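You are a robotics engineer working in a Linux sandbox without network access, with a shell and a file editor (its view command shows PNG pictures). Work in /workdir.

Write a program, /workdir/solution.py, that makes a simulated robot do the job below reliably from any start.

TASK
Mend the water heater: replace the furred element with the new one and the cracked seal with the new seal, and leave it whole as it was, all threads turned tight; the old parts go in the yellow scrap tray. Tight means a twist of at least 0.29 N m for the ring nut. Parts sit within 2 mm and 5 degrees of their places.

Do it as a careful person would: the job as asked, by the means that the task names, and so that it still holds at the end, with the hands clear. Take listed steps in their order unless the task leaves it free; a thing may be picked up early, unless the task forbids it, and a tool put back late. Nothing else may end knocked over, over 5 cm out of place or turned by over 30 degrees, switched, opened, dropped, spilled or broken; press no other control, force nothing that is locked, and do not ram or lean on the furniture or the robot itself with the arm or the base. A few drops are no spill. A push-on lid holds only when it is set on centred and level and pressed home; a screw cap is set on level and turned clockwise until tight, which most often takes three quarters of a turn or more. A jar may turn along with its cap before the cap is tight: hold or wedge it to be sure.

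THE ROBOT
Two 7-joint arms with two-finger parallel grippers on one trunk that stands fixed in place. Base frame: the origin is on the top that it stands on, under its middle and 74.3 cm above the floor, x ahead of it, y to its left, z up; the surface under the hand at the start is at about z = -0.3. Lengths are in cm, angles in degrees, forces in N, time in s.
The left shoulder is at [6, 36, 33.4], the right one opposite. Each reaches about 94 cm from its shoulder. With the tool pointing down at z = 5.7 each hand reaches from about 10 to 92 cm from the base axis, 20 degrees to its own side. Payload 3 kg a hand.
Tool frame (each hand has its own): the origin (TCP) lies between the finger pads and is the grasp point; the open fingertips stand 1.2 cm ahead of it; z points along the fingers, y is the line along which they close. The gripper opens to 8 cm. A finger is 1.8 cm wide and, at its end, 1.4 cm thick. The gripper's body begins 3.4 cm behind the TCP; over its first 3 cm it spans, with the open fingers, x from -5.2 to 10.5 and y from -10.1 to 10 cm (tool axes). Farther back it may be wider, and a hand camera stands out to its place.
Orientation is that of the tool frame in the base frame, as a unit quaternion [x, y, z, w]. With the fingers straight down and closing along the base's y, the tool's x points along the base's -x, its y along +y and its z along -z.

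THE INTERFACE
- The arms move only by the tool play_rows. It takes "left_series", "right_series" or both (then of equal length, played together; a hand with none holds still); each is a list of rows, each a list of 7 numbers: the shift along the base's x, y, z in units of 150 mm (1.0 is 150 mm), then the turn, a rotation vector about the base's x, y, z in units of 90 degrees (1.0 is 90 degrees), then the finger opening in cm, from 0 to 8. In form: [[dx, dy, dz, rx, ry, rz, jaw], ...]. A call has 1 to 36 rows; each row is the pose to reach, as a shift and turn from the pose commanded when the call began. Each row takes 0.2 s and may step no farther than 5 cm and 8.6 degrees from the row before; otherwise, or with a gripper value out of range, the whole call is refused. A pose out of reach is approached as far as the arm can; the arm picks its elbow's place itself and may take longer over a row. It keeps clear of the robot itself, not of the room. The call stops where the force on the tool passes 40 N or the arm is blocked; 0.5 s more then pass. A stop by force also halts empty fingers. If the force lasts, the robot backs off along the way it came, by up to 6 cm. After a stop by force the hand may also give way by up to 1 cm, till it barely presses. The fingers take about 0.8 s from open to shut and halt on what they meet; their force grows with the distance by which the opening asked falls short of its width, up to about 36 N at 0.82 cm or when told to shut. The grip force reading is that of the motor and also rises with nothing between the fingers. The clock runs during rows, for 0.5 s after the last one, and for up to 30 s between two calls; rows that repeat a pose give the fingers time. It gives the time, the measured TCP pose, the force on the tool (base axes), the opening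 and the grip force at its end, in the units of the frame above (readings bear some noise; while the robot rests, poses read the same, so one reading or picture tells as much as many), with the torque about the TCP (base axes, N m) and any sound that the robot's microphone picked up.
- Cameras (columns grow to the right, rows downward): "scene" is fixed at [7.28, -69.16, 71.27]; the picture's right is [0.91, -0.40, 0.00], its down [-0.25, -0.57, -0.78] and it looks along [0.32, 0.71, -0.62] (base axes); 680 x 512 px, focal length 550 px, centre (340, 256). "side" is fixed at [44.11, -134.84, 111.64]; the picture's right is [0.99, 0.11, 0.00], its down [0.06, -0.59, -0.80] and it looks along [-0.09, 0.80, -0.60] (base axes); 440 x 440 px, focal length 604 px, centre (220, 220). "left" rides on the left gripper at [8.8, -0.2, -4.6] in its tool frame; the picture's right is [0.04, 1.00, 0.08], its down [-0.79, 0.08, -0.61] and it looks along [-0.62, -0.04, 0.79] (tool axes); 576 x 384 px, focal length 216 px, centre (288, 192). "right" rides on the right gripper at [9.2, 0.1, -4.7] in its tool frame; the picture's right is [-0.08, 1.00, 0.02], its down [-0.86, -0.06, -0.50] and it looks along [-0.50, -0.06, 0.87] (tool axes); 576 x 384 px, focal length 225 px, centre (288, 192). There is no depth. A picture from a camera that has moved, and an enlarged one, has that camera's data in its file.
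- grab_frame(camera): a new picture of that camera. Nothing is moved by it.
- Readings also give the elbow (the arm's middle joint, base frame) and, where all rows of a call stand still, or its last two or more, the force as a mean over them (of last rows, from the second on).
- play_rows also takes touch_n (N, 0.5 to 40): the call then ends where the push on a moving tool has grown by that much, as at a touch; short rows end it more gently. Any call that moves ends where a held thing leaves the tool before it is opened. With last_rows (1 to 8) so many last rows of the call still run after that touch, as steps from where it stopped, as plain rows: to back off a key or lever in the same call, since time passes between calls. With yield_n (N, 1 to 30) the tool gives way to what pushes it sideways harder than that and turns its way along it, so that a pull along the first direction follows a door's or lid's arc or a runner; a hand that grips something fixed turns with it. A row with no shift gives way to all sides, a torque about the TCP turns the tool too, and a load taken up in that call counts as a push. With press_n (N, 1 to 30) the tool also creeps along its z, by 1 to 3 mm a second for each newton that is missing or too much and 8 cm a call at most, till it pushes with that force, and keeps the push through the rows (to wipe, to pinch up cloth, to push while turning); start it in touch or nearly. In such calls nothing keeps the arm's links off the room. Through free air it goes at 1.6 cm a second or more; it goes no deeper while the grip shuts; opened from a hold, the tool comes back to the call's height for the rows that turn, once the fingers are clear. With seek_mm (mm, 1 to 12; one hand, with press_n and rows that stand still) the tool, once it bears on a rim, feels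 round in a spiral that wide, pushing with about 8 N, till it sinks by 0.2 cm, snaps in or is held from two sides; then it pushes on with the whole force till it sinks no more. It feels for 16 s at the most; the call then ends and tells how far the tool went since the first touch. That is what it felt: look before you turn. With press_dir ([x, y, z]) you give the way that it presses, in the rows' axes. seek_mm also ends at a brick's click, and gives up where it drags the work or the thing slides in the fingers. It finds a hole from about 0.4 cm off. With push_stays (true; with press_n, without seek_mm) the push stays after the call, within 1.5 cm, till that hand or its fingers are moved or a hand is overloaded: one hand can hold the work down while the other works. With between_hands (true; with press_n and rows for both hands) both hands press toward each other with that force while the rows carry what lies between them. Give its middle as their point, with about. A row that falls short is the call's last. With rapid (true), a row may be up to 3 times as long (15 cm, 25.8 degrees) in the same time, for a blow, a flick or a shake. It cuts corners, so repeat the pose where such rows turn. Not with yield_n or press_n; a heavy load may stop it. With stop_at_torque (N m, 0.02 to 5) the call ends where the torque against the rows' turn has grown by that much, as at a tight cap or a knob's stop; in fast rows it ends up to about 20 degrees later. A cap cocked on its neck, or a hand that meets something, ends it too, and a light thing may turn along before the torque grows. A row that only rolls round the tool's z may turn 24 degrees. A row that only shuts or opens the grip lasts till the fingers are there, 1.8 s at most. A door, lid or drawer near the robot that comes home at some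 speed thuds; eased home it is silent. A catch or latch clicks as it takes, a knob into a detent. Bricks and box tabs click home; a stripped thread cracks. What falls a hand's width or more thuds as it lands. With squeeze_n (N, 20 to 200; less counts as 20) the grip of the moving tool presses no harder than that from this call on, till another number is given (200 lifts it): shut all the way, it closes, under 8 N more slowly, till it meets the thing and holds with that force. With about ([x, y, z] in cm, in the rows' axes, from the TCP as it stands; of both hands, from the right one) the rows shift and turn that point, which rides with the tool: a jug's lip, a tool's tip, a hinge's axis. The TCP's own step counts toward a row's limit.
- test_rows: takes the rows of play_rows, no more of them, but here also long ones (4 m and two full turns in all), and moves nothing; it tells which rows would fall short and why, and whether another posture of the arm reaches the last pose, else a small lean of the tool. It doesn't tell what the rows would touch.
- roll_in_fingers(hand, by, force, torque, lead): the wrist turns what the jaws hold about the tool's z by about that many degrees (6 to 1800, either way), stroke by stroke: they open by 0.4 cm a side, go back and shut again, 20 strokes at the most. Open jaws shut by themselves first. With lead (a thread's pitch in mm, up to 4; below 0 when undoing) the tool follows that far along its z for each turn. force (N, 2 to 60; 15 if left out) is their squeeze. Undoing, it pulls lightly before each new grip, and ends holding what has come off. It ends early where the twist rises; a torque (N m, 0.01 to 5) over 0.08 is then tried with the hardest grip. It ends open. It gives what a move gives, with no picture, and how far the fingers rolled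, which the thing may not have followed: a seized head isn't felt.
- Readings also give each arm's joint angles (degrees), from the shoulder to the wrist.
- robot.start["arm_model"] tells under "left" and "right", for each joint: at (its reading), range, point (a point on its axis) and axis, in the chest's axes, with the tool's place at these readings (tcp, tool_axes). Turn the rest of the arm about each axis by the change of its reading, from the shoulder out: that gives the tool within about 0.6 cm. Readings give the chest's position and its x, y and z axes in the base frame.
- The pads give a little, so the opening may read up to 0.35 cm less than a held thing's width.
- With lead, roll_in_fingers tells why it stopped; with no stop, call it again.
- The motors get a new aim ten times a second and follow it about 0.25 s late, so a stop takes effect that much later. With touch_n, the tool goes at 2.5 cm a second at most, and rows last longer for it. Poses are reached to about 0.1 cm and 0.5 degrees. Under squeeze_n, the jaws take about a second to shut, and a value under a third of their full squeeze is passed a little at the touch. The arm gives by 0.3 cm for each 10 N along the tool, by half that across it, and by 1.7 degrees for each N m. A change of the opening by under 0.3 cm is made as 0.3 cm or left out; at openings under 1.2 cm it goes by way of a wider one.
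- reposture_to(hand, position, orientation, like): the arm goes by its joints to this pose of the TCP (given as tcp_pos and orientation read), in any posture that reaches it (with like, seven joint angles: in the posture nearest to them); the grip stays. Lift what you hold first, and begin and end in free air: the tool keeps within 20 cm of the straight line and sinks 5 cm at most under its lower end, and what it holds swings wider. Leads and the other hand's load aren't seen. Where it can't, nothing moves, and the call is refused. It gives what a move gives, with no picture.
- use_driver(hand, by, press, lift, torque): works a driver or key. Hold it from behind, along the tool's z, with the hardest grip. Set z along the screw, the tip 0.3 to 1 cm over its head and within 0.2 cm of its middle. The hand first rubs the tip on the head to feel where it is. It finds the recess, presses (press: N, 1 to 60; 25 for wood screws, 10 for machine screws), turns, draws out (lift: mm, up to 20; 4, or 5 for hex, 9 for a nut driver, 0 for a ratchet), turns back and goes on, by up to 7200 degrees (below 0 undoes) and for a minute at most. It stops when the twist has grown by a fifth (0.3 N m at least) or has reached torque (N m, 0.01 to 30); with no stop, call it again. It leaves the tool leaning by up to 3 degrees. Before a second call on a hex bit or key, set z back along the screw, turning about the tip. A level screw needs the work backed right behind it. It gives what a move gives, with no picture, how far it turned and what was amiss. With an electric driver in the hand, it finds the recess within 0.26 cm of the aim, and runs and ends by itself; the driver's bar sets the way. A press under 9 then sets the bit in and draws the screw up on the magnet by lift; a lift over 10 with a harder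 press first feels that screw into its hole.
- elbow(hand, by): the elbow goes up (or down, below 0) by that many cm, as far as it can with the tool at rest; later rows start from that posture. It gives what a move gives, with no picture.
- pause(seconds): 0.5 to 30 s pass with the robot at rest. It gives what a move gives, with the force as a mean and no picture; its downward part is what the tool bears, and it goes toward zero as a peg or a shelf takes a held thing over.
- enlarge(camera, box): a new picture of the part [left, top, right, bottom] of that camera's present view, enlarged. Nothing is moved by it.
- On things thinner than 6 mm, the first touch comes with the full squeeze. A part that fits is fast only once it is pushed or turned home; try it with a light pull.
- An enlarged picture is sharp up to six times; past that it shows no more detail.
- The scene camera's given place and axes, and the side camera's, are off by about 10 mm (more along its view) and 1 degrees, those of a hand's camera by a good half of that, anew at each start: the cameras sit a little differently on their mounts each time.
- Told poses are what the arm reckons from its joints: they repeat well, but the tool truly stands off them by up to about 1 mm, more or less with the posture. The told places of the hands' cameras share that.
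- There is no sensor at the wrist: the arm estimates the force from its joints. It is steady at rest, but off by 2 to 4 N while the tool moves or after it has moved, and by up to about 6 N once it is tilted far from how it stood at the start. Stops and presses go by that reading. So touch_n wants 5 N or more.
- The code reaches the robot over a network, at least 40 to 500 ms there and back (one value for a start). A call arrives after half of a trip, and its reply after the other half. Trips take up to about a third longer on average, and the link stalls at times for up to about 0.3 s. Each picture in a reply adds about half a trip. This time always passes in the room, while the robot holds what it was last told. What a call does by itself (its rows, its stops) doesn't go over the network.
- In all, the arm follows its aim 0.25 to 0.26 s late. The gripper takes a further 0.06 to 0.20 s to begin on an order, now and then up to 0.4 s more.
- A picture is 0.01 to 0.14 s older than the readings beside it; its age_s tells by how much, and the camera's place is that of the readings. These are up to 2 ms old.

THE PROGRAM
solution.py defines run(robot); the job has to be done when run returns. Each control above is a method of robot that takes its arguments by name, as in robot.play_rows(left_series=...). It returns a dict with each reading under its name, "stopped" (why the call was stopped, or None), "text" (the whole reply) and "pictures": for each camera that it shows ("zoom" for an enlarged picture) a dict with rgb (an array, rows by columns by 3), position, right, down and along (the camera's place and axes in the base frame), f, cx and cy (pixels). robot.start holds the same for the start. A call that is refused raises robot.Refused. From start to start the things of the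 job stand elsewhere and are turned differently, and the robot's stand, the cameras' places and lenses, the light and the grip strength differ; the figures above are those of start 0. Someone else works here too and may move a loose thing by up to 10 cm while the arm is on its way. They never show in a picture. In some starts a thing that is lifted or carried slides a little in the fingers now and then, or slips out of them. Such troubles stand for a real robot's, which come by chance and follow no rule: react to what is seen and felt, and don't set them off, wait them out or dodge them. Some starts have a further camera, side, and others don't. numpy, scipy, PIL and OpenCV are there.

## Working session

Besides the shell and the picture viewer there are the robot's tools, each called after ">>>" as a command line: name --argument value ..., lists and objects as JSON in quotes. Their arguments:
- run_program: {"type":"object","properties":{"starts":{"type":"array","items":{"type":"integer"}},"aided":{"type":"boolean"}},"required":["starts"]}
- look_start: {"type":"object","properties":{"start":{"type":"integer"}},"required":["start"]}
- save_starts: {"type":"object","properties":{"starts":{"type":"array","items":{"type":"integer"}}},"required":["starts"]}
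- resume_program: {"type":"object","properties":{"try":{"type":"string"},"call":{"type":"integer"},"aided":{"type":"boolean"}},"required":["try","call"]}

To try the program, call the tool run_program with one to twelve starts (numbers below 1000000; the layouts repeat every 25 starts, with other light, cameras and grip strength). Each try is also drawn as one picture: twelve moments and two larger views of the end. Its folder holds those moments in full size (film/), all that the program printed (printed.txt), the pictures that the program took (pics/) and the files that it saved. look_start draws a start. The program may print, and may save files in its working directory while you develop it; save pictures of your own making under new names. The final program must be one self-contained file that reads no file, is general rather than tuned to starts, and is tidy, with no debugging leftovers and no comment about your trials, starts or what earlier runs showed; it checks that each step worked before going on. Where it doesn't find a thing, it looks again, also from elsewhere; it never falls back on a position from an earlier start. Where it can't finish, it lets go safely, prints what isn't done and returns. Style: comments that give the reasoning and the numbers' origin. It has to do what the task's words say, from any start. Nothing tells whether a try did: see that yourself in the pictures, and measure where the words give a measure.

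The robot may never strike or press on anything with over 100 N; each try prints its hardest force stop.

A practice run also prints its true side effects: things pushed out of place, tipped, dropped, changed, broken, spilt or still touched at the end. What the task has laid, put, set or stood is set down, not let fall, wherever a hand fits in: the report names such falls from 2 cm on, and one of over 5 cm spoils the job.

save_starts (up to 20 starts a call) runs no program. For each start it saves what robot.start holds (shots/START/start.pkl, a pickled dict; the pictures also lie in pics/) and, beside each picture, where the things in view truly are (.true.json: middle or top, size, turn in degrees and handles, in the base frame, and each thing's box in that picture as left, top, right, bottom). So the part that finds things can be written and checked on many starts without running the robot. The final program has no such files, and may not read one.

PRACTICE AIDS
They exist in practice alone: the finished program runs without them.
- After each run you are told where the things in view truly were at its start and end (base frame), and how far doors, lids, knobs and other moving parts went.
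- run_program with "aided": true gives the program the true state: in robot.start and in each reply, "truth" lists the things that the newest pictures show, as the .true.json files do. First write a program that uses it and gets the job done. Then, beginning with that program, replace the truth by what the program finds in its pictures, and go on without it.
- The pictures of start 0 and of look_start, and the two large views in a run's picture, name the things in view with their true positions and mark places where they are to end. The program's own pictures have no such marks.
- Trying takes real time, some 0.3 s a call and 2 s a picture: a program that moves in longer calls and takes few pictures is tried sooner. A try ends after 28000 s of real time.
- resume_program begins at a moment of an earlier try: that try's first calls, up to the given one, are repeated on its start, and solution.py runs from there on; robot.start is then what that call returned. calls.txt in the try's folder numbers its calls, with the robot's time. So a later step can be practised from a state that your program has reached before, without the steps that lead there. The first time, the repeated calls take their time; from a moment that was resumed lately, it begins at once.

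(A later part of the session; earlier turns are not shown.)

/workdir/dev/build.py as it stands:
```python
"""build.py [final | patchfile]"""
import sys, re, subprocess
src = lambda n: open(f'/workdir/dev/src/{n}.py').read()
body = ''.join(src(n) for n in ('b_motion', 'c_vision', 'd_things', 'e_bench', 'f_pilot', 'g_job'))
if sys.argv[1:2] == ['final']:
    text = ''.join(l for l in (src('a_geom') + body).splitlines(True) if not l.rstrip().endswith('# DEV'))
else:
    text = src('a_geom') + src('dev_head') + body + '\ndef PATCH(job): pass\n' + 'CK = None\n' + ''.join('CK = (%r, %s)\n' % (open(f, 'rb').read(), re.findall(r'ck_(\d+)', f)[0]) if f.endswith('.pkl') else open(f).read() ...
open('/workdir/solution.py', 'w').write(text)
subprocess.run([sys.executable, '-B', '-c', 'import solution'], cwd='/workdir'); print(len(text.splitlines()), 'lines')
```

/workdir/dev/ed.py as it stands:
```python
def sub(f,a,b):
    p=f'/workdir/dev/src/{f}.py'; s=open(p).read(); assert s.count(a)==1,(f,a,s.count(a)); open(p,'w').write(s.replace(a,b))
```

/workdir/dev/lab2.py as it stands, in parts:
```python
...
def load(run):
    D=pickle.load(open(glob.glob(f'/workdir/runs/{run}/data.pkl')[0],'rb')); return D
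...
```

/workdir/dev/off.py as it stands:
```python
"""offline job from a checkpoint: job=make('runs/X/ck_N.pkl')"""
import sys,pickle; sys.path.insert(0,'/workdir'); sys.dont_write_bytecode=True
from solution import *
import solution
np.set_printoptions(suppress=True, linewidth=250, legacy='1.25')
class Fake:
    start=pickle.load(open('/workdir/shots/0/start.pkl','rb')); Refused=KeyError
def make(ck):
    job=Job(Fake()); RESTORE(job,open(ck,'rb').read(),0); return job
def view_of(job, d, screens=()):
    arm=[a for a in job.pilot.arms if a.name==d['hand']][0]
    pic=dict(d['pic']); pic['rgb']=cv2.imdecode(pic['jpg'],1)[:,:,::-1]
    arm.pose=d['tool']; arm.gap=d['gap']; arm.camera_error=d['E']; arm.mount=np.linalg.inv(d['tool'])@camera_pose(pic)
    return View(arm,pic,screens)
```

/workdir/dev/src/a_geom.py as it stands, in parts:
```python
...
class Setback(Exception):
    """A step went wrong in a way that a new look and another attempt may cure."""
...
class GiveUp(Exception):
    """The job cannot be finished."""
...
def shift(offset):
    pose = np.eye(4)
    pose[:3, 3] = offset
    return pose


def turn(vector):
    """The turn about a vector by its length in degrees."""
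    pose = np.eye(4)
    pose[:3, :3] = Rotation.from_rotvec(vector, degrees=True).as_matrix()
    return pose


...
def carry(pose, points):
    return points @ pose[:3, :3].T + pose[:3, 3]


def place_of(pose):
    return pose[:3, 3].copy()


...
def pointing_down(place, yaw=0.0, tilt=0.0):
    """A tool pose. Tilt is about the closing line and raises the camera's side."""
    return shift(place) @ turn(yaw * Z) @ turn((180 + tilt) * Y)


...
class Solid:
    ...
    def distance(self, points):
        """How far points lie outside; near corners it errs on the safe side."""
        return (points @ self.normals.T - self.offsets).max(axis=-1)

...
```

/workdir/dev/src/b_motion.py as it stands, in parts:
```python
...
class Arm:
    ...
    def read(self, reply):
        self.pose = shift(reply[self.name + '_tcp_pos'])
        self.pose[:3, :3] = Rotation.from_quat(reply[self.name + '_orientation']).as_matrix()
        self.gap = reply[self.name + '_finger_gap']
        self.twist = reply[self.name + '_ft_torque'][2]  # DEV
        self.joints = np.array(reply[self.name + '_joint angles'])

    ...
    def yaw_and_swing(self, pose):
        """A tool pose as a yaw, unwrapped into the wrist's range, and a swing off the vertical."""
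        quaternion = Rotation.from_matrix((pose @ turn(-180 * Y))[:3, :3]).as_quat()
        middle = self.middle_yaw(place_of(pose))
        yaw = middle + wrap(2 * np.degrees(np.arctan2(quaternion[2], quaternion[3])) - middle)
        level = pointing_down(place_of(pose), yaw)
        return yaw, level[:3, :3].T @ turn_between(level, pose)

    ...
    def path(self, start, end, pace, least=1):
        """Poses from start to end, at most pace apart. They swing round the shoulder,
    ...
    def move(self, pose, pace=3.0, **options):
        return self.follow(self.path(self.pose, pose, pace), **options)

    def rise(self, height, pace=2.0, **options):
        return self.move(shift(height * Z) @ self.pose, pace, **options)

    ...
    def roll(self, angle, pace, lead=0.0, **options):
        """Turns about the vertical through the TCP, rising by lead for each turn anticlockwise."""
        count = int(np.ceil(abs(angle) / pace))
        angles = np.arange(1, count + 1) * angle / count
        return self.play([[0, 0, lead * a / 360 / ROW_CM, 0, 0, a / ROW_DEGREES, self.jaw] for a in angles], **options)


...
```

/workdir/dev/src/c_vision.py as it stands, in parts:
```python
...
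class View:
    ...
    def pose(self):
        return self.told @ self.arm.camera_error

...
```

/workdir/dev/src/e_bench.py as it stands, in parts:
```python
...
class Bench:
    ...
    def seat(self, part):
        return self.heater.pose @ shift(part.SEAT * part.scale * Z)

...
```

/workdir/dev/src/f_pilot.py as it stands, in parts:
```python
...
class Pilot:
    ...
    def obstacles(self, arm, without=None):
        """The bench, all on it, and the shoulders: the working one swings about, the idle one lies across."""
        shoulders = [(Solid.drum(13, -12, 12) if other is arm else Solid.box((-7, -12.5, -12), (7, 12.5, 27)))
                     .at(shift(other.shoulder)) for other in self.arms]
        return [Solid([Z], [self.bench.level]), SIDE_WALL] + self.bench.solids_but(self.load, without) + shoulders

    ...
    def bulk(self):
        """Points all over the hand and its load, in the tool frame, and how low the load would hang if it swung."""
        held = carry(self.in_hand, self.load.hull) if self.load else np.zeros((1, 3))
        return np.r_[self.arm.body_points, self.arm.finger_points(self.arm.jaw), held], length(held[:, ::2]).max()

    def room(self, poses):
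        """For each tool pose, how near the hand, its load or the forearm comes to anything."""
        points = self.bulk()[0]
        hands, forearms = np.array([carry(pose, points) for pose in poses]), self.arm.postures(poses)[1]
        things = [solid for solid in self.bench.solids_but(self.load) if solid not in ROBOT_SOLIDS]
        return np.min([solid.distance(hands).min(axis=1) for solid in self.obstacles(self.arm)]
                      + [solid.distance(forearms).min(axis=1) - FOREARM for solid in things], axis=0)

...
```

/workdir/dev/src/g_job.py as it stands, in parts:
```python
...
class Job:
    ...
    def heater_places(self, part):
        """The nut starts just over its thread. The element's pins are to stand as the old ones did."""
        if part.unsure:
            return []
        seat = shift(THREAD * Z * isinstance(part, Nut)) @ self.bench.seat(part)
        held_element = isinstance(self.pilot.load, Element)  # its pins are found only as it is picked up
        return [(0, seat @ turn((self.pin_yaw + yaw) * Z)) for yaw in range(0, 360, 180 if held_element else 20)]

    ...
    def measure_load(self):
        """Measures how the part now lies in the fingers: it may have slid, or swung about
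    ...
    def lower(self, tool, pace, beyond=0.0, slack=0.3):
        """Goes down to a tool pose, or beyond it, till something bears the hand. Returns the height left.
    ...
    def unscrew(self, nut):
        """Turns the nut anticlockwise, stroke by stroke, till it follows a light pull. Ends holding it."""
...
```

```bash
cd /workdir && sed -n 276,331p runs/081_start333/calls.txt | awk '{printf "%s:%s ", $1, $2}'; cat > solution.py <<'EOF'
def run(robot):
    for camera in ('scene', 'right'):
        r = robot.grab_frame(camera=camera)
        print([(t['name'], t['centre'], t['yaw'], t.get('tilt')) for t in r['truth'] if t['name'] in ('ring nut', 'new element')])
EOF
```

```text
276:497.7 277:498.8 278:498.9 279:500.2 280:500.3 281:501.4 282:506.2 283:508.2 284:509.6 285:513.5 286:514.5 287:516.1 288:523.1 289:524.5 290:529.5 291:531.8 292:533.0 293:534.6 294:541.6 295:543.6 296:548.7 297:550.9 298:551.9 299:553.8 300:560.8 301:562.7 302:567.7 303:569.9 304:570.9 305:572.5 306:579.5 307:581.4 308:586.4 309:588.6 310:589.7 311:591.1 312:602.5 313:604.8 314:609.8 315:612.0 316:613.0 317:614.6 318:621.0 319:622.4 320:623.4 321:624.4 322:625.9 323:627.0 324:628.5 325:629.5 326:630.5 327:631.9 328:633.3 329:634.7 330:636.8 331:636.9 
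```

>>> resume_program --try "081_start333" --call 330 --aided true

```text
start 333: the program ran to its end; ended at 634 s after 2 calls; force stops 0; side effects: none; picture: runs/083_start333/film.png
truly, at the start (base frame, cm): new seal middle [29.1, -18.0, 0.5], turned 108.0 degrees; new element middle [18.9, -4.5, 5.9], turned 65.0 degrees; ring nut middle [32.2, 0.2, 11.8], turned -83.0 degrees; furred element middle [32.2, 0.2, 10.3], turned -83.0 degrees; yellow scrap tray top [24.2, 17.2, 0.4], turned -77.0 degrees; leaflet middle [52.0, 35.8, 12.8], turned -91.0 degrees; element stand middle [49.4, -16.6, 4.5], turned -75.0 degrees
truly, at the end (base frame, cm): new seal middle [32.2, 0.2, 11.8], turned -88.0 degrees; new element middle [32.2, 0.2, 10.3], turned 97.0 degrees; ring nut middle [32.2, 0.2, 11.7], turned -145.0 degrees; furred element middle [19.1, 15.8, 6.4], turned -38.0 degrees; cracked seal middle [27.1, 19.5, 0.9], turned 62.0 degrees; yellow scrap tray top [24.2, 17.3, 0.4], turned -77.0 degrees; yellow scrap tray middle [24.2, 17.3, 1.5], turned -77.0 degrees; element stand middle [49.4, -16.6, 4.5], turned -75.0 degrees; leaflet middle [52.0, 35.8, 12.8], turned -91.0 degrees
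[('new element', [32.2, 0.2, 10.3], 97.0, 0), ('ring nut', [32.2, 0.2, 11.7], -145.0, 0)]
[('new element', [32.2, 0.2, 10.3], 97.0, 0), ('ring nut', [32.2, 0.2, 11.7], -145.0, 0)]
```

>>> resume_program --try "081_start333" --call 290 --aided true

```text
start 333: the program ran to its end; ended at 530 s after 2 calls; force stops 0; side effects: the hand isn't clear of wj ht seal; picture: runs/084_start333/film.png
truly, at the start (base frame, cm): new seal middle [29.1, -18.0, 0.5], turned 108.0 degrees; new element middle [18.9, -4.5, 5.9], turned 65.0 degrees; ring nut middle [32.2, 0.2, 11.8], turned -83.0 degrees; furred element middle [32.2, 0.2, 10.3], turned -83.0 degrees; yellow scrap tray top [24.2, 17.2, 0.4], turned -77.0 degrees; leaflet middle [52.0, 35.8, 12.8], turned -91.0 degrees; element stand middle [49.4, -16.6, 4.5], turned -75.0 degrees
truly, at the end (base frame, cm): new seal middle [32.2, 0.2, 11.9], turned -88.0 degrees; new element middle [32.1, 0.2, 10.3], turned 111.0 degrees; ring nut middle [32.2, 0.2, 12.6], turned 142.0 degrees; furred element middle [19.1, 15.8, 6.4], turned -38.0 degrees; cracked seal middle [27.1, 19.5, 0.9], turned 62.0 degrees; yellow scrap tray top [24.2, 17.3, 0.4], turned -77.0 degrees; yellow scrap tray middle [24.2, 17.3, 1.5], turned -77.0 degrees; element stand middle [49.4, -16.6, 4.5], turned -75.0 degrees; leaflet middle [52.0, 35.8, 12.8], turned -91.0 degrees
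[('new element', [32.1, 0.2, 10.3], 111.0, 0), ('ring nut', [32.2, 0.2, 12.6], 142.0, 0)]
[('new element', [32.1, 0.2, 10.3], 111.0, 0), ('ring nut', [32.2, 0.2, 12.6], 142.0, 0)]
```

>>> resume_program --try "081_start333" --call 283 --aided true

```text
start 333: the program ran to its end; ended at 500 s after 2 calls; force stops 1, the hardest at 51 N; side effects: the hand isn't clear of wj ht nut; picture: runs/085_start333/film.png
truly, at the start (base frame, cm): new seal middle [29.1, -18.0, 0.5], turned 108.0 degrees; new element middle [18.9, -4.5, 5.9], turned 65.0 degrees; ring nut middle [32.2, 0.2, 11.8], turned -83.0 degrees; furred element middle [32.2, 0.2, 10.3], turned -83.0 degrees; yellow scrap tray top [24.2, 17.2, 0.4], turned -77.0 degrees; leaflet middle [52.0, 35.8, 12.8], turned -91.0 degrees; element stand middle [49.4, -16.6, 4.5], turned -75.0 degrees
truly, at the end (base frame, cm): new seal middle [32.2, 0.2, 11.8], turned -88.0 degrees; new element middle [32.1, 0.2, 10.3], turned 97.0 degrees; ring nut middle [56.6, -0.1, 1.6], turned 19.0 degrees; furred element middle [19.1, 15.8, 6.4], turned -38.0 degrees; cracked seal middle [27.1, 19.5, 0.9], turned 62.0 degrees; yellow scrap tray top [24.2, 17.3, 0.4], turned -77.0 degrees; element stand middle [49.4, -16.6, 4.5], turned -75.0 degrees; yellow scrap tray middle [24.2, 17.3, 1.5], turned -77.0 degrees; leaflet middle [52.0, 35.8, 12.8], turned -91.0 degrees
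[('new element', [32.1, 0.2, 10.3], 97.0, 0), ('ring nut', [56.6, -0.1, 1.6], 19.0, 0)]
[('new element', [32.1, 0.2, 10.3], 97.0, 0), ('ring nut', [56.6, -0.1, 1.6], 19.0, 0)]
```

>>> resume_program --try "081_start333" --call 284 --aided true

```text
start 333: the program ran to its end; ended at 502 s after 2 calls; force stops 0; side effects: the hand isn't clear of wj ht nut; picture: runs/086_start333/film.png
truly, at the start (base frame, cm): new seal middle [29.1, -18.0, 0.5], turned 108.0 degrees; new element middle [18.9, -4.5, 5.9], turned 65.0 degrees; ring nut middle [32.2, 0.2, 11.8], turned -83.0 degrees; furred element middle [32.2, 0.2, 10.3], turned -83.0 degrees; yellow scrap tray top [24.2, 17.2, 0.4], turned -77.0 degrees; leaflet middle [52.0, 35.8, 12.8], turned -91.0 degrees; element stand middle [49.4, -16.6, 4.5], turned -75.0 degrees
truly, at the end (base frame, cm): new seal middle [32.2, 0.2, 11.8], turned -88.0 degrees; new element middle [32.1, 0.2, 10.3], turned 97.0 degrees; ring nut middle [59.7, 0.3, 1.6], turned 27.0 degrees; furred element middle [19.1, 15.8, 6.4], turned -38.0 degrees; cracked seal middle [27.1, 19.5, 0.9], turned 62.0 degrees; element stand middle [49.4, -16.6, 4.5], turned -75.0 degrees; yellow scrap tray middle [24.2, 17.3, 1.5], turned -77.0 degrees; leaflet middle [52.0, 35.8, 12.8], turned -91.0 degrees
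[('new element', [32.1, 0.2, 10.3], 97.0, 0), ('ring nut', [59.7, 0.3, 1.6], 27.0, 0)]
[('new element', [32.1, 0.2, 10.3], 97.0, 0), ('ring nut', [59.7, 0.3, 1.6], 27.0, 0)]
```

```bash
cd /workdir && cat > dev/exp_land.py <<'EOF'
def PATCH(job):
    import re
    def land(tool, height, beyond):
        arm = job.arm; rng = np.random.default_rng(1)
        arm.move(shift(height * Z) @ tool); job.lower(shift(0.6 * Z) @ tool, 0.3)
        for k in range(60):
            pace = (0.12, 0.03)[k % 2]
            if k % 2 == 0: off = np.r_[rng.uniform(-0.1, 0.1, 2), 0]; yaw = rng.uniform(-60, 10)
            t = shift(place_of(tool) + off) @ turn(yaw * Z) @ shift(-place_of(tool)) @ tool
            try:
                arm.move(shift(0.4 * Z) @ t)
                rows = arm.rows(arm.pose, arm.path(arm.pose, shift(-0.65 * Z) @ t, pace)[:36])
                r = job.robot.play_rows(**{arm.name + '_series': np.array(rows).tolist()}, touch_n=6); arm.read(r)
                DBG('  LAND', pace, off.round(2), round(yaw), round(arm.pose[2, 3] - t[2, 3], 2), r[arm.name + '_force'], re.findall(r'limit at \d+|grew', r['stopped'] or ''))
                arm.roll(60, 12, PITCH)
                if arm.move(shift((t[2, 3] + 0.6 - arm.pose[2, 3]) * Z) @ arm.pose, 0.1, touch_n=8):
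                    DBG('  LAND stuck'); job.bench.nut.pose = shift(0.8 * Z) @ job.bench.seat(job.bench.nut); job.unscrew(job.bench.nut)
                    job.pilot.in_hand = np.linalg.inv(arm.pose) @ job.bench.nut.pose; arm.rise(6, pace=0.5); job.measure_load()
                    want = job.heater_places(job.bench.nut)[0][1]; arm.move(pointing_down(place_of(arm.pose), arm.yaw_and_swing(tool)[0])); job.measure_load()
                    tool = shift(place_of(want - job.bench.nut.pose)) @ arm.pose; arm.move(shift(height * Z) @ tool); job.lower(shift(0.6 * Z) @ tool, 0.3)
            except Setback as s:
                DBG('  LAND setback', s)
        raise GiveUp('done')
    job.land = land; job.withdraw = lambda: None
EOF
python3 dev/build.py dev/exp_land.py runs/076_start319/ck_273.pkl
```

```text
1878 lines
```

>>> resume_program --try "076_start319" --call 273 --aided true

```text
start 319: the program ran to its end; ended at 2214 s after 699 calls; force stops 5, the hardest at 51 N; side effects: wj ht nut is still touched; picture: runs/087_start319/film.png
truly, at the start (base frame, cm): new seal middle [16.1, -20.5, -0.1], turned 161.0 degrees; new element middle [43.6, -19.6, 1.7], turned -141.0 degrees; ring nut middle [26.8, -9.5, 11.9], turned -95.0 degrees; furred element middle [26.8, -9.5, 10.4], turned -95.0 degrees; yellow scrap tray top [24.5, 19.4, -0.2], turned -111.0 degrees; leaflet middle [50.9, 24.4, 12.9], turned -94.0 degrees; element stand middle [27.1, -30.6, 4.2], turned -18.0 degrees
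truly, at the end (base frame, cm): new seal middle [26.8, -9.6, 12.0], turned 90.0 degrees; new element middle [26.8, -9.6, 10.4], turned -114.0 degrees; ring nut middle [26.6, -9.5, 13.7], turned 157.0 degrees; furred element middle [30.5, 19.5, 6.1], turned -10.0 degrees; cracked seal middle [19.0, 19.2, 0.3], turned -111.0 degrees; yellow scrap tray top [24.5, 19.4, -0.2], turned -111.0 degrees; element stand middle [27.1, -30.6, 4.2], turned -18.0 degrees; yellow scrap tray middle [24.5, 19.4, 0.9], turned -111.0 degrees; leaflet middle [50.9, 24.4, 12.9], turned -94.0 degrees
Stopped: done. Not done: screw the ring nut on tight; see that the old parts are still in the tray.
[2213 7] end elbow (34.92, 901.4) press None
```

```bash
cd /workdir && d=$(ls -d runs/*_start319 | tail -1); echo $d; grep "LAND\|CRASH" $d/log.txt | cut -c1-110 | head -90
```

```text
runs/087_start319
[573 2]   LAND 0.12 [0.   0.09 0.  ] -50 -0.49 [-0.2, 0.6, -0.2] []
[587 2]   LAND 0.03 [0.   0.09 0.  ] -50 -0.43 [1.1, -1.6, -0.1] []
[591 2]   LAND stuck
[624 2]   LAND 0.12 [ 0.09 -0.04  0.  ] -30 -0.46 [0.9, 1.6, 0.6] []
[628 2]   LAND stuck
[683 2]   LAND 0.03 [ 0.09 -0.04  0.  ] -30 -0.37 [-0.1, 2.6, -1.0] []
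[692 2]   LAND 0.12 [ 0.07 -0.02  0.  ] -22 -0.51 [0.4, 1.7, -2.8] []
[696 2]   LAND stuck
[734 2]   LAND 0.03 [ 0.07 -0.02  0.  ] -22 -0.46 [-2.3, 1.3, -1.5] []
[738 2]   LAND stuck
[773 3]   LAND 0.12 [-0.09  0.05  0.  ] -22 -0.48 [3.2, 1.1, 2.2] []
[776 3]   LAND stuck
[814 3]   LAND 0.03 [-0.09  0.05  0.  ] -22 -0.27 [1.9, -0.4, 0.4] []
[824 3]   LAND 0.12 [-0.03  0.06  0.  ] -39 -0.43 [-0.8, 0.6, -1.2] []
[828 3]   LAND stuck
[866 3]   LAND 0.03 [-0.03  0.06  0.  ] -39 -0.45 [2.4, 0.4, -0.5] []
[870 3]   LAND stuck
[904 3]   LAND 0.12 [-0.01 -0.07  0.  ] -32 -0.49 [-1.9, 2.5, -4.0] []
[908 3]   LAND stuck
[1026 4]   LAND 0.03 [-0.01 -0.07  0.  ] -32 -0.41 [2.9, 2.3, -5.3] []
[1029 4]   LAND stuck
[1062 4]   LAND 0.12 [-0.06 -0.05  0.  ] -7 -0.45 [1.5, 2.1, -0.5] []
[1066 4]   LAND stuck
[1122 4]   LAND 0.03 [-0.06 -0.05  0.  ] -7 -0.25 [-1.8, 2.3, -5.0] ['limit at 51']
[1125 4]   LAND stuck
[1160 4]   LAND 0.12 [-0.04 -0.    0.  ] 9 -0.41 [1.9, 0.3, -0.1] []
[1161 4]   LAND setback the hand met too much force
[1164 4]   LAND 0.03 [-0.04 -0.    0.  ] 9 -0.17 [0.5, -0.6, -2.9] []
[1166 4]   LAND stuck
[1202 4]   LAND 0.12 [0.09 0.04 0.  ] -22 -0.49 [0.9, 0.5, -0.4] []
[1216 4]   LAND 0.03 [0.09 0.04 0.  ] -22 -0.47 [-0.1, -1.0, -2.4] []
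[1225 4]   LAND 0.12 [-0.04 -0.07  0.  ] 8 -0.39 [0.3, -0.6, -0.2] []
[1228 4]   LAND stuck
[1269 4]   LAND 0.03 [-0.04 -0.07  0.  ] 8 -0.39 [3.0, 0.0, -2.8] []
[1278 4]   LAND 0.12 [ 0.   -0.08  0.  ] -16 -0.49 [0.1, 0.1, 2.0] []
[1294 4]   LAND 0.03 [ 0.   -0.08  0.  ] -16 -0.63 [-7.0, 1.7, -0.6] []
[1297 4]   LAND stuck
[1331 5]   LAND 0.12 [0.06 0.02 0.  ] 4 -0.48 [0.6, -0.7, 0.2] []
[1335 5]   LAND stuck
[1374 5]   LAND 0.03 [0.06 0.02 0.  ] 4 -0.49 [-1.9, -0.3, -1.1] []
[1385 5]   LAND 0.12 [-0.09  0.01  0.  ] -28 -0.44 [1.6, -0.4, -2.1] []
[1398 5]   LAND 0.03 [-0.09  0.01  0.  ] -28 -0.23 [0.9, 1.7, -1.8] []
[1402 5]   LAND stuck
[1453 5]   LAND 0.12 [-0.09  0.03  0.  ] 0 -0.44 [5.6, 1.3, -0.6] []
[1457 5]   LAND stuck
[1495 5]   LAND 0.03 [-0.09  0.03  0.  ] 0 -0.47 [2.1, 1.0, -0.2] []
[1499 5]   LAND stuck
[1534 5]   LAND 0.12 [ 0.02 -0.05  0.  ] -1 -0.47 [1.5, 1.0, -1.6] []
[1537 5]   LAND stuck
[1576 5]   LAND 0.03 [ 0.02 -0.05  0.  ] -1 -0.43 [1.0, 1.3, -1.0] []
[1586 5]   LAND 0.12 [0. 0. 0.] -7 -0.32 [0.9, 0.6, 0.4] []
[1599 5]   LAND 0.03 [0. 0. 0.] -7 -0.31 [-4.8, 0.4, 2.0] []
[1603 5]   LAND stuck
[1637 6]   LAND 0.12 [-0.07  0.06  0.  ] -12 -0.49 [2.8, 0.8, 2.8] []
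[1652 6]   LAND 0.03 [-0.07  0.06  0.  ] -12 -0.41 [3.5, -2.1, 0.3] []
[1661 6]   LAND 0.12 [ 0.06 -0.06  0.  ] -4 -0.32 [0.7, 1.1, -0.3] []
[1673 6]   LAND 0.03 [ 0.06 -0.06  0.  ] -4 -0.24 [-4.0, 0.8, -2.9] []
[1682 6]   LAND 0.12 [-0.06 -0.08  0.  ] 0 -0.1 [5.4, -0.4, -1.2] []
[1693 6]   LAND 0.03 [-0.06 -0.08  0.  ] 0 0.1 [3.9, 2.7, -0.9] []
[1694 6]   LAND setback the hand met too much force
[1698 6]   LAND 0.12 [0.07 0.08 0.  ] -27 0.1 [-0.8, 1.7, -1.1] []
[1701 6]   LAND stuck
[1739 6]   LAND 0.03 [0.07 0.08 0.  ] -27 -0.47 [-0.9, 2.1, -1.2] []
[1743 6]   LAND stuck
[1778 6]   LAND 0.12 [-0.05 -0.1   0.  ] -15 -0.55 [-3.2, 2.5, -0.1] []
[1792 6]   LAND 0.03 [-0.05 -0.1   0.  ] -15 -0.44 [0.9, 0.9, -1.1] []
[1802 6]   LAND 0.12 [0.04 0.07 0.  ] -40 -0.33 [-1.8, 3.4, -5.6] []
[1814 6]   LAND 0.03 [0.04 0.07 0.  ] -40 -0.28 [0.3, 2.5, -1.9] []
[1823 6]   LAND 0.12 [-0.06  0.03  0.  ] -4 -0.25 [-6.0, 0.7, 2.5] []
[1826 6]   LAND stuck
[1883 6]   LAND 0.03 [-0.06  0.03  0.  ] -4 -0.46 [9.9, 0.9, -4.0] []
[1894 6]   LAND 0.12 [ 0.09 -0.07  0.  ] -26 -0.38 [-0.5, 7.4, -1.1] []
[1897 6]   LAND stuck
[1935 6]   LAND 0.03 [ 0.09 -0.07  0.  ] -26 -0.28 [-0.9, 1.5, -1.5] []
[1944 6]   LAND 0.12 [ 0.08 -0.02  0.  ] -19 -0.46 [-1.0, 1.8, 0.5] []
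[1958 6]   LAND 0.03 [ 0.08 -0.02  0.  ] -19 -0.42 [1.0, 1.9, 0.7] []
[1962 6]   LAND stuck
[1996 7]   LAND 0.12 [-0.1   0.03  0.  ] 4 -0.48 [4.9, 2.8, 1.3] []
[2011 7]   LAND 0.03 [-0.1   0.03  0.  ] 4 -0.38 [1.3, 1.5, -0.6] []
[2021 7]   LAND 0.12 [0.07 0.08 0.  ] -14 -0.37 [3.4, 0.6, -0.1] []
[2025 7]   LAND stuck
[2063 7]   LAND 0.03 [0.07 0.08 0.  ] -14 -0.46 [-0.1, 1.4, -0.2] []
[2067 7]   LAND stuck
[2102 7]   LAND 0.12 [-0.05  0.05  0.  ] -45 -0.5 [1.3, 0.4, -0.6] []
[2116 7]   LAND 0.03 [-0.05  0.05  0.  ] -45 -0.44 [0.7, 2.9, 0.7] []
[2125 7]   LAND 0.12 [ 0.07 -0.09  0.  ] -2 -0.39 [0.1, 1.7, -1.5] []
[2138 7]   LAND 0.03 [ 0.07 -0.09  0.  ] -2 -0.34 [-1.9, 2.0, -2.6] []
[2148 7]   LAND 0.12 [-0.07 -0.02  0.  ] -38 -0.29 [1.1, 0.2, -0.7] []
[2152 7]   LAND stuck
[2208 7]   LAND 0.03 [-0.07 -0.02  0.  ] -38 -0.44 [-1.5, 1.2, -1.3] []
```

```bash
cd /workdir && cat > /tmp/e3.py <<'EOF'
import sys; sys.path.insert(0,'dev')
from ed import sub
sub('g_job', """PITCH = 0.3              # the distance between the turns of the neck's thread
THREAD = 1.2             # four of those turns: this far over its seat the nut is clear of them
""", """PITCH = 0.3              # the distance between the turns of the neck's thread
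THREAD = 1.1             # its length: a little over three and a half turns
""")
sub('g_job', '''        """The nut starts just over its thread.''', '''        """The nut starts on top of its thread.''')
sub('g_job', '''    def land(self, tool, height, beyond):''', '''    def land(self, tool, height):''')
sub('g_job', "self.lower(tool, 0.12, beyond)", "self.lower(tool, 0.12, beyond=0.8)")
sub('g_job', '''        # A part goes down till it is borne, even past its place. Not so the nut: the thread jerks it
        # into line as it catches, and that would jolt a hand that still held it.
        threaded = places == self.heater_places and isinstance(part, Nut)
        left = self.land(tool, depth + 0.6 if depth else 3, beyond=0 if threaded else 0.8)
        if left > (0.35 if depth else 0.9):  # on the open bench the hand may lean far, which blurs the load's height
            raise Setback(f'the {part.name} caught on something on the way down')

        pilot.load, part.pose = None, choice.place
        if threaded:
''', '''        # On the open bench the hand may lean far, and then knows less well how low its load hangs.
        if self.land(tool, depth + 0.6 if depth else 3) > (0.35 if depth else 0.9):
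            raise Setback(f'the {part.name} caught on something on the way down')

        pilot.load, part.pose = None, choice.place
        if places == self.heater_places and isinstance(part, Nut):
''')
sub('g_job', '''        nut.pose = shift(-PITCH * Z) @ nut.pose  # once let go, it settles into the thread's first turn
''', '')
EOF
python3 /tmp/e3.py && python3 dev/build.py; awk '/== fit the new seal/{f=1} f' runs/081_start334/log.txt | grep -v "straighten" | cut -c1-170 | sed -n 1,32p
```

```text
1849 lines
[311 42] == fit the new seal call 156
[311 43]    no route [ 33. -16.  48.] 2.0 12.5
[311 44]    no route [33. 12. 48.] 2.0 10.8
[311 45]    no route [34. 14. 51.] 2.0 10.5
[311 45]    no route [ 47. -10.  45.] 2.0 16.6
[311 46]    no route [ 40. -24.  39.] 2.0 12.3
[311 47]    no route [40.  7. 39.] 2.0 14.5
[311 48]    no route [44. 22. 39.] 2.0 12.3
[311 49]    no route [29.  0. 35.] 2.0 14.7
[311 51]    no route [57. -8. 10.] 2.0 5.1
[311 52]    no route [57. -8. 10.] 2.0 5.0
[311 52]    no route [57. -7. 10.] 2.0 5.6
[311 53]    no route [ 53. -10.  10.] 2.0 3.4
[311 54]    no route [57. -7. 10.] 2.0 5.6
[311 54]    no route [54. -7. 10.] 2.0 5.0
[311 55]    no route [ 56. -10.  10.] 2.0 6.1
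[311 56]    no route [53. -9. 10.] 2.0 3.0
[311 57]    no route [56. -7. 10.] 2.0 4.3
[311 58]    no route [54. -7. 10.] 2.0 4.3
[311 58]    no route [56. -6. 10.] 2.0 3.8
[311 59]    no route [53. -7. 10.] 2.0 4.2
[311 60]    no route [55. -6. 10.] 2.0 3.9
[311 60]    no route [55. -6. 10.] 2.0 3.8
[311 61]    no route [55. -6. 10.] 2.0 3.8
[311 62]    no route [55. -6. 10.] 2.0 3.9
[311 63]    no route [56. -6. 10.] 2.0 3.8
[311 64]    no route [54. -7. 10.] 2.0 4.8
[311 65]    no route [56. -7. 10.] 2.0 4.3
[311 65]    no route [ 56. -10.  10.] 2.0 6.4
[311 67]    no route [57. -8. 10.] 2.0 5.1
[311 67]    no route [57. -8. 10.] 2.0 5.0
[311 68]    no route [57. -7. 10.] 2.0 5.6
```

```bash
cd /workdir && awk '/== take the ring/{f=1} /== put the furred/{f=0} f' runs/081_start325/log.txt | grep -v "straighten\|survey\|\[8\]" | cut -c1-170 | sed -n 1,50p
```

```text
[88 17] == take the ring nut off call 46
[119 18]   find new seal 15 [(0.83, [21.0, -27.0, -0.0])]
[119 18]   saw#18 new seal  [ 21.2  -27.42  -0.42] lean 1.5 yaw 0.0 s 1.014 [0.75 0.79 0.78 0.81 0.91] ERR [-0.11  0.28 -0.06] tilt 0 dyaw 64.0
[125 18]   go right [34.2  2.6 13.1] [149.0, array([0., 0., 0.])] cost 0.4 [3.1 0.  0. ]
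[128 19]   saw#19 ring nut  [34.17  2.58 10.04] lean 0.8 yaw -1.3 s 1.014 [0.9] ERR [ 0.09 -0.    0.02] tilt 0 dyaw -0.3
[131 19]   saw#20 ring nut  [34.15  2.59  9.89] lean 0.9 yaw -1.3 s 1.014 [0.88 0.86] ERR [ 0.05  0.02 -0.13] tilt 0 dyaw -0.3
[254 20]       r [34.12, 2.6, 22.98] F [-1.6, 0.3, -2.1] T -0.03 gap 5.87 34.1 [   6   -5   48  139    5   45 -159] [32]   
[254 20]   saw#21 ring nut  [34.06  2.55 19.85] lean 0.4 yaw -1.3 s 1.014 [1.] ERR [-0.05  0.06 -0.07] tilt 0 dyaw -60.3
[254 20]    in hand [-0.06 -0.02  0.02] [-0.   0.6 -0. ]
[254 20]    route 0 38 [[34, 3, 22], [30, -3, 21], [34, -10, 15], [40, -12, 12], [46, -10, 11], [53, -9, 6], [58, -9, 10]]
[262 20]       r [45.81, -10.17, 10.91] F [-2.0, 0.8, -0.5] T -0.04 gap 0.22 0.0 [ -6  15  36 142 -19  27 -80] [] the held thing left th  
Trying again to take the ring nut off: stopped in row 4 (right hand): the held thing left the tool.
[271 20] == take the ring nut off call 117
[301 21]   find ring nut 1.5 [(0.62, [34.0, 3.0, 12.0]), (0.58, [34.0, 3.0, 13.0]), (0.51, [33.0, 3.0, 16.0])]
[301 21]   find ring nut 15 [(0.84, [40.0, -12.0, -0.0])]
[301 21]   saw#26 ring nut  [ 39.8  -12.02  -0.45] lean 0.5 yaw -0.0 s 1.014 [0.79 0.75 0.78 0.87 0.92] ERR [-0.01  0.1  -0.17] tilt 0 dyaw 46.0
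[314 24]   go right [ 39.8 -12.    2.7] [75.0, array([  0., -10.,   0.])] cost 7.7 [  3.1   0.  -10. ]
[317 24]   saw#27 ring nut  [ 39.87 -12.16  -0.4 ] lean 0.6 yaw -0.0 s 1.014 [0.91] ERR [ 0.08 -0.04 -0.12] tilt 0 dyaw 46.0
[320 25]   saw#28 ring nut  [ 39.86 -12.16  -0.4 ] lean 0.5 yaw -0.0 s 1.014 [0.89 0.85] ERR [ 0.07 -0.04 -0.11] tilt 0 dyaw 46.0
[324 25]       r [39.88, -12.1, 2.79] F [0.1, 0.4, 0.1] T -0.03 gap 7.15 0.0 [ 19  22  18 153  26  -2 -65] [6.0]   
[324 25]    lower False 0.06
[328 25]       r [39.83, -12.04, 4.75] F [-0.6, 0.8, -1.9] T -0.2 gap 5.87 33.6 [ 18  18  19 155  26   1 -65] [32]   
[328 25]   saw#29 ring nut  [ 39.83 -12.13   1.59] lean 0.3 yaw -0.0 s 1.014 [0.98] ERR [ 0.03 -0.03 -0.03] tilt 0 dyaw 47.0
[328 25]    in hand [ 0.05 -0.02 -0.01] [ 0.1 -0.2 -0. ]
[328 25]    route 0 22 [[40, -12, 7], [42, -12, 10], [46, -10, 12], [51, -9, 12], [56, -9, 10], [58, -9, 10]]
[335 25]       r [58.19, -9.37, 9.96] F [-2.4, 0.6, -1.4] T -0.02 gap 3.47 0.0 [ 19  26   8 124  10  24 -59] [] the held thing left th  
Trying again to take the ring nut off: stopped in row 22 (right hand): the held thing left the tool.
[343 25] == take the ring nut off call 151
[370 26]   find ring nut 1.5 [(0.68, [35.0, 3.0, 10.0]), (0.62, [34.0, 3.0, 12.0]), (0.52, [34.0, 2.0, 14.0])]
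[370 26]   find ring nut 15 [(0.76, [54.0, -2.0, -1.0])]
[370 27]   saw#34 ring nut  [54.19 -1.53 -2.02] lean 7.0 yaw -0.0 s 1.014 [0.56 0.52 0.67 0.95 0.67] ERR [ 0.08  0.17 -1.74] tilt 180 dyaw 75.0
[382 28]   go right [54.2 -1.5  2.7] [60.0, array([-0.,  0., -0.])] cost 0.7 [3.1 0.  0. ]
[385 29]   saw#35 ring nut  [54.16 -1.8  -0.3 ] lean 3.5 yaw -0.0 s 1.014 [0.69] ERR [ 0.03  0.01 -0.01] tilt 180 dyaw 75.0
[388 30]   saw#36 ring nut  [54.17 -1.81 -0.39] lean 2.0 yaw -0.0 s 1.014 [0.63 0.69] ERR [ 0.05  0.04 -0.1 ] tilt 180 dyaw 75.0
[392 30]       r [54.08, -1.82, 2.75] F [-2.4, -0.1, -0.2] T 0.04 gap 7.15 0.1 [ 25  37  10 118 -11  25 -18] [6.0]   
[392 30]    lower False 0.01
[397 30]       r [54.08, -1.85, 4.67] F [-1.3, 0.3, -1.2] T -0.01 gap 5.69 34.5 [ 24  34  10 118 -10  27 -18] [32]   
[397 30]   saw#37 ring nut  [53.94 -2.05  2.11] lean 2.8 yaw 0.0 s 1.014 [0.7] ERR [-0.06 -0.23  0.49] tilt 180 dyaw 75.0
[397 30]    in hand [ 0.28  0.09 -0.58] [-0.9 -0.4 -0. ]
[397 31]    route 0 19 [[54, -2, 7], [53, -2, 12], [51, -4, 12], [53, -6, 12], [54, -9, 12], [57, -9, 6], [58, -9, 11]]
[404 31]   go right [58.1 -9.   2.2] [90.0, array([1., 1., 0.])] cost 5.5 None
[405 31]   not located ring nut [0.63157895] [58.13259578 -9.15516451  7.94920749]
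[405 31]    in hand [-0. -0. -0.] [-0.  0.  0.]
[411 31]       r [58.2, -8.95, 2.87] F [-1.9, 0.4, 2.4] T -0.01 gap 5.69 34.2 [ 15  37  12 117 -18  27 -50] [6.0]   
[411 31]    lower False 0.11
[412 31]       r [58.19, -8.89, 2.83] F [-1.1, 0.6, 0.5] T 0.05 gap 5.69 33.8 [ 15  37  12 117 -18  27 -50] [6.0] the force on the tool   
[412 31]    lower True 0.67
[416 31]       r [58.13, -9.06, 2.86] F [-1.9, 1.0, -0.9] T -0.04 gap 5.69 34.1 [ 15  37  12 117 -18  27 -50] [6.0] the force on the tool   
[416 31]    lower True 0.7
[420 32]   not located ring nut [0.64666667] [58.21242691 -9.10666363 -0.37544311]
```

```bash
cd /workdir && awk '/== fit the new seal/{f=1} f' runs/081_start334/log.txt | grep -v "no route" | cut -c1-170 | sed -n 1,12p; cat > /tmp/t4.py <<'EOF'
import sys; sys.path.insert(0,'/workdir/dev')
from off import *
job=make('runs/081_start334/ck_156.pkl'); D=pickle.load(open('runs/081_start334/data.pkl','rb'))
d=[d for d in D if int(d['tag'][1:])<=311][-1]; view_of(job,d); p=job.pilot; arm=p.arm
print(place_of(arm.pose), arm.yaw_and_swing(arm.pose), arm.jaw)
pts=p.bulk()[0]; obs=p.obstacles(arm)
for h in range(0,40,4):
    pose=shift(h*Z)@arm.pose; ds=[s.distance(carry(pose,pts)).min() for s in obs]; print(h, p.room([pose]).round(1), np.argmin(ds), len(obs), round(min(ds),1))
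EOF
python3 /tmp/t4.py
```

```text
[311 42] == fit the new seal call 156
Trying again to fit the new seal: no hand can get at the new seal.
[348 126] == fit the new seal call 159
[348 127]    cramped 3.8 [[14, 13, 19], [23, 9, 37], [35, 0, 48], [35, 0, 48], [35, 0, 48], [35, 0, 48], [35, -10, 48]]
[364 127]    straighten right [ 58. -33. -20. 125.   1.  99.  42.] [  6. -32.  18. 124.  16. 103.  22.]
[366 127]   survey 1 ['new seal', 'cracked seal']
[370 127]   survey 2 ['new seal']
[378 127]    straighten right [   7.   -4.   57.   98.  -12.   78. -114.] [  35.   -3.   30.   98.  -15.   78. -113.]
[379 127]   survey 3 ['new seal']
[383 127]   survey 4 ['new seal']
[383 127]   find new seal 1.5 [(0.71, [31.0, -7.0, 11.0])]
[383 127]   find new seal 15 [(0.84, [55.0, -9.0, -0.0])]
[13.98 12.99  6.75] (274.62008444160483, array([-0.97157233, -0.03919294, -0.        ])) 1.7588656792938955
0 [2.2] 28 33 2.2
4 [2.3] 32 33 2.3
8 [-0.4] 32 33 -0.4
12 [-0.4] 32 33 -0.4
16 [-0.4] 32 33 -0.4
20 [-0.4] 32 33 -0.4
24 [-0.4] 32 33 -0.4
28 [-0.4] 32 33 -0.4
32 [-0.4] 32 33 -0.4
36 [-0.4] 32 33 -0.4
```

```bash
cd /workdir && python3 dev/build.py runs/081_start329/ck_179.pkl
```

```text
1850 lines
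```

>>> resume_program --try "081_start329" --call 179 --aided true

```text
start 329: the program ran to its end; ended at 660 s after 162 calls; force stops 0; side effects: none; picture: runs/088_start329/film.png
truly, at the start (base frame, cm): new seal middle [20.8, 4.9, 0.2], turned -166.0 degrees; new element middle [32.0, -28.8, 6.0], turned -151.0 degrees; ring nut middle [33.2, 2.8, 12.2], turned -95.0 degrees; furred element middle [33.2, 2.8, 10.6], turned -95.0 degrees; yellow scrap tray top [35.7, 22.7, 0.1], turned -96.0 degrees; leaflet middle [63.7, 34.0, 14.1], turned -95.0 degrees; element stand middle [34.6, -12.2, 4.4], turned -111.0 degrees; yellow scrap tray middle [35.7, 22.7, 1.2], turned -96.0 degrees
truly, at the end (base frame, cm): new seal middle [33.2, 2.9, 12.3], turned -169.0 degrees; new element middle [33.2, 2.9, 10.6], turned -94.0 degrees; ring nut middle [33.2, 2.8, 12.2], turned -78.0 degrees; furred element middle [31.4, 23.0, 6.4], turned -57.0 degrees; cracked seal middle [41.1, 26.4, 0.6], turned -17.0 degrees; yellow scrap tray top [35.8, 22.7, 0.1], turned -96.0 degrees
The heater is mended, and the old parts are in the tray.
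[660 17] end elbow (36.52, 445.5) press None
```

```bash
cd /workdir && python3 dev/build.py
```

```text
1849 lines
```

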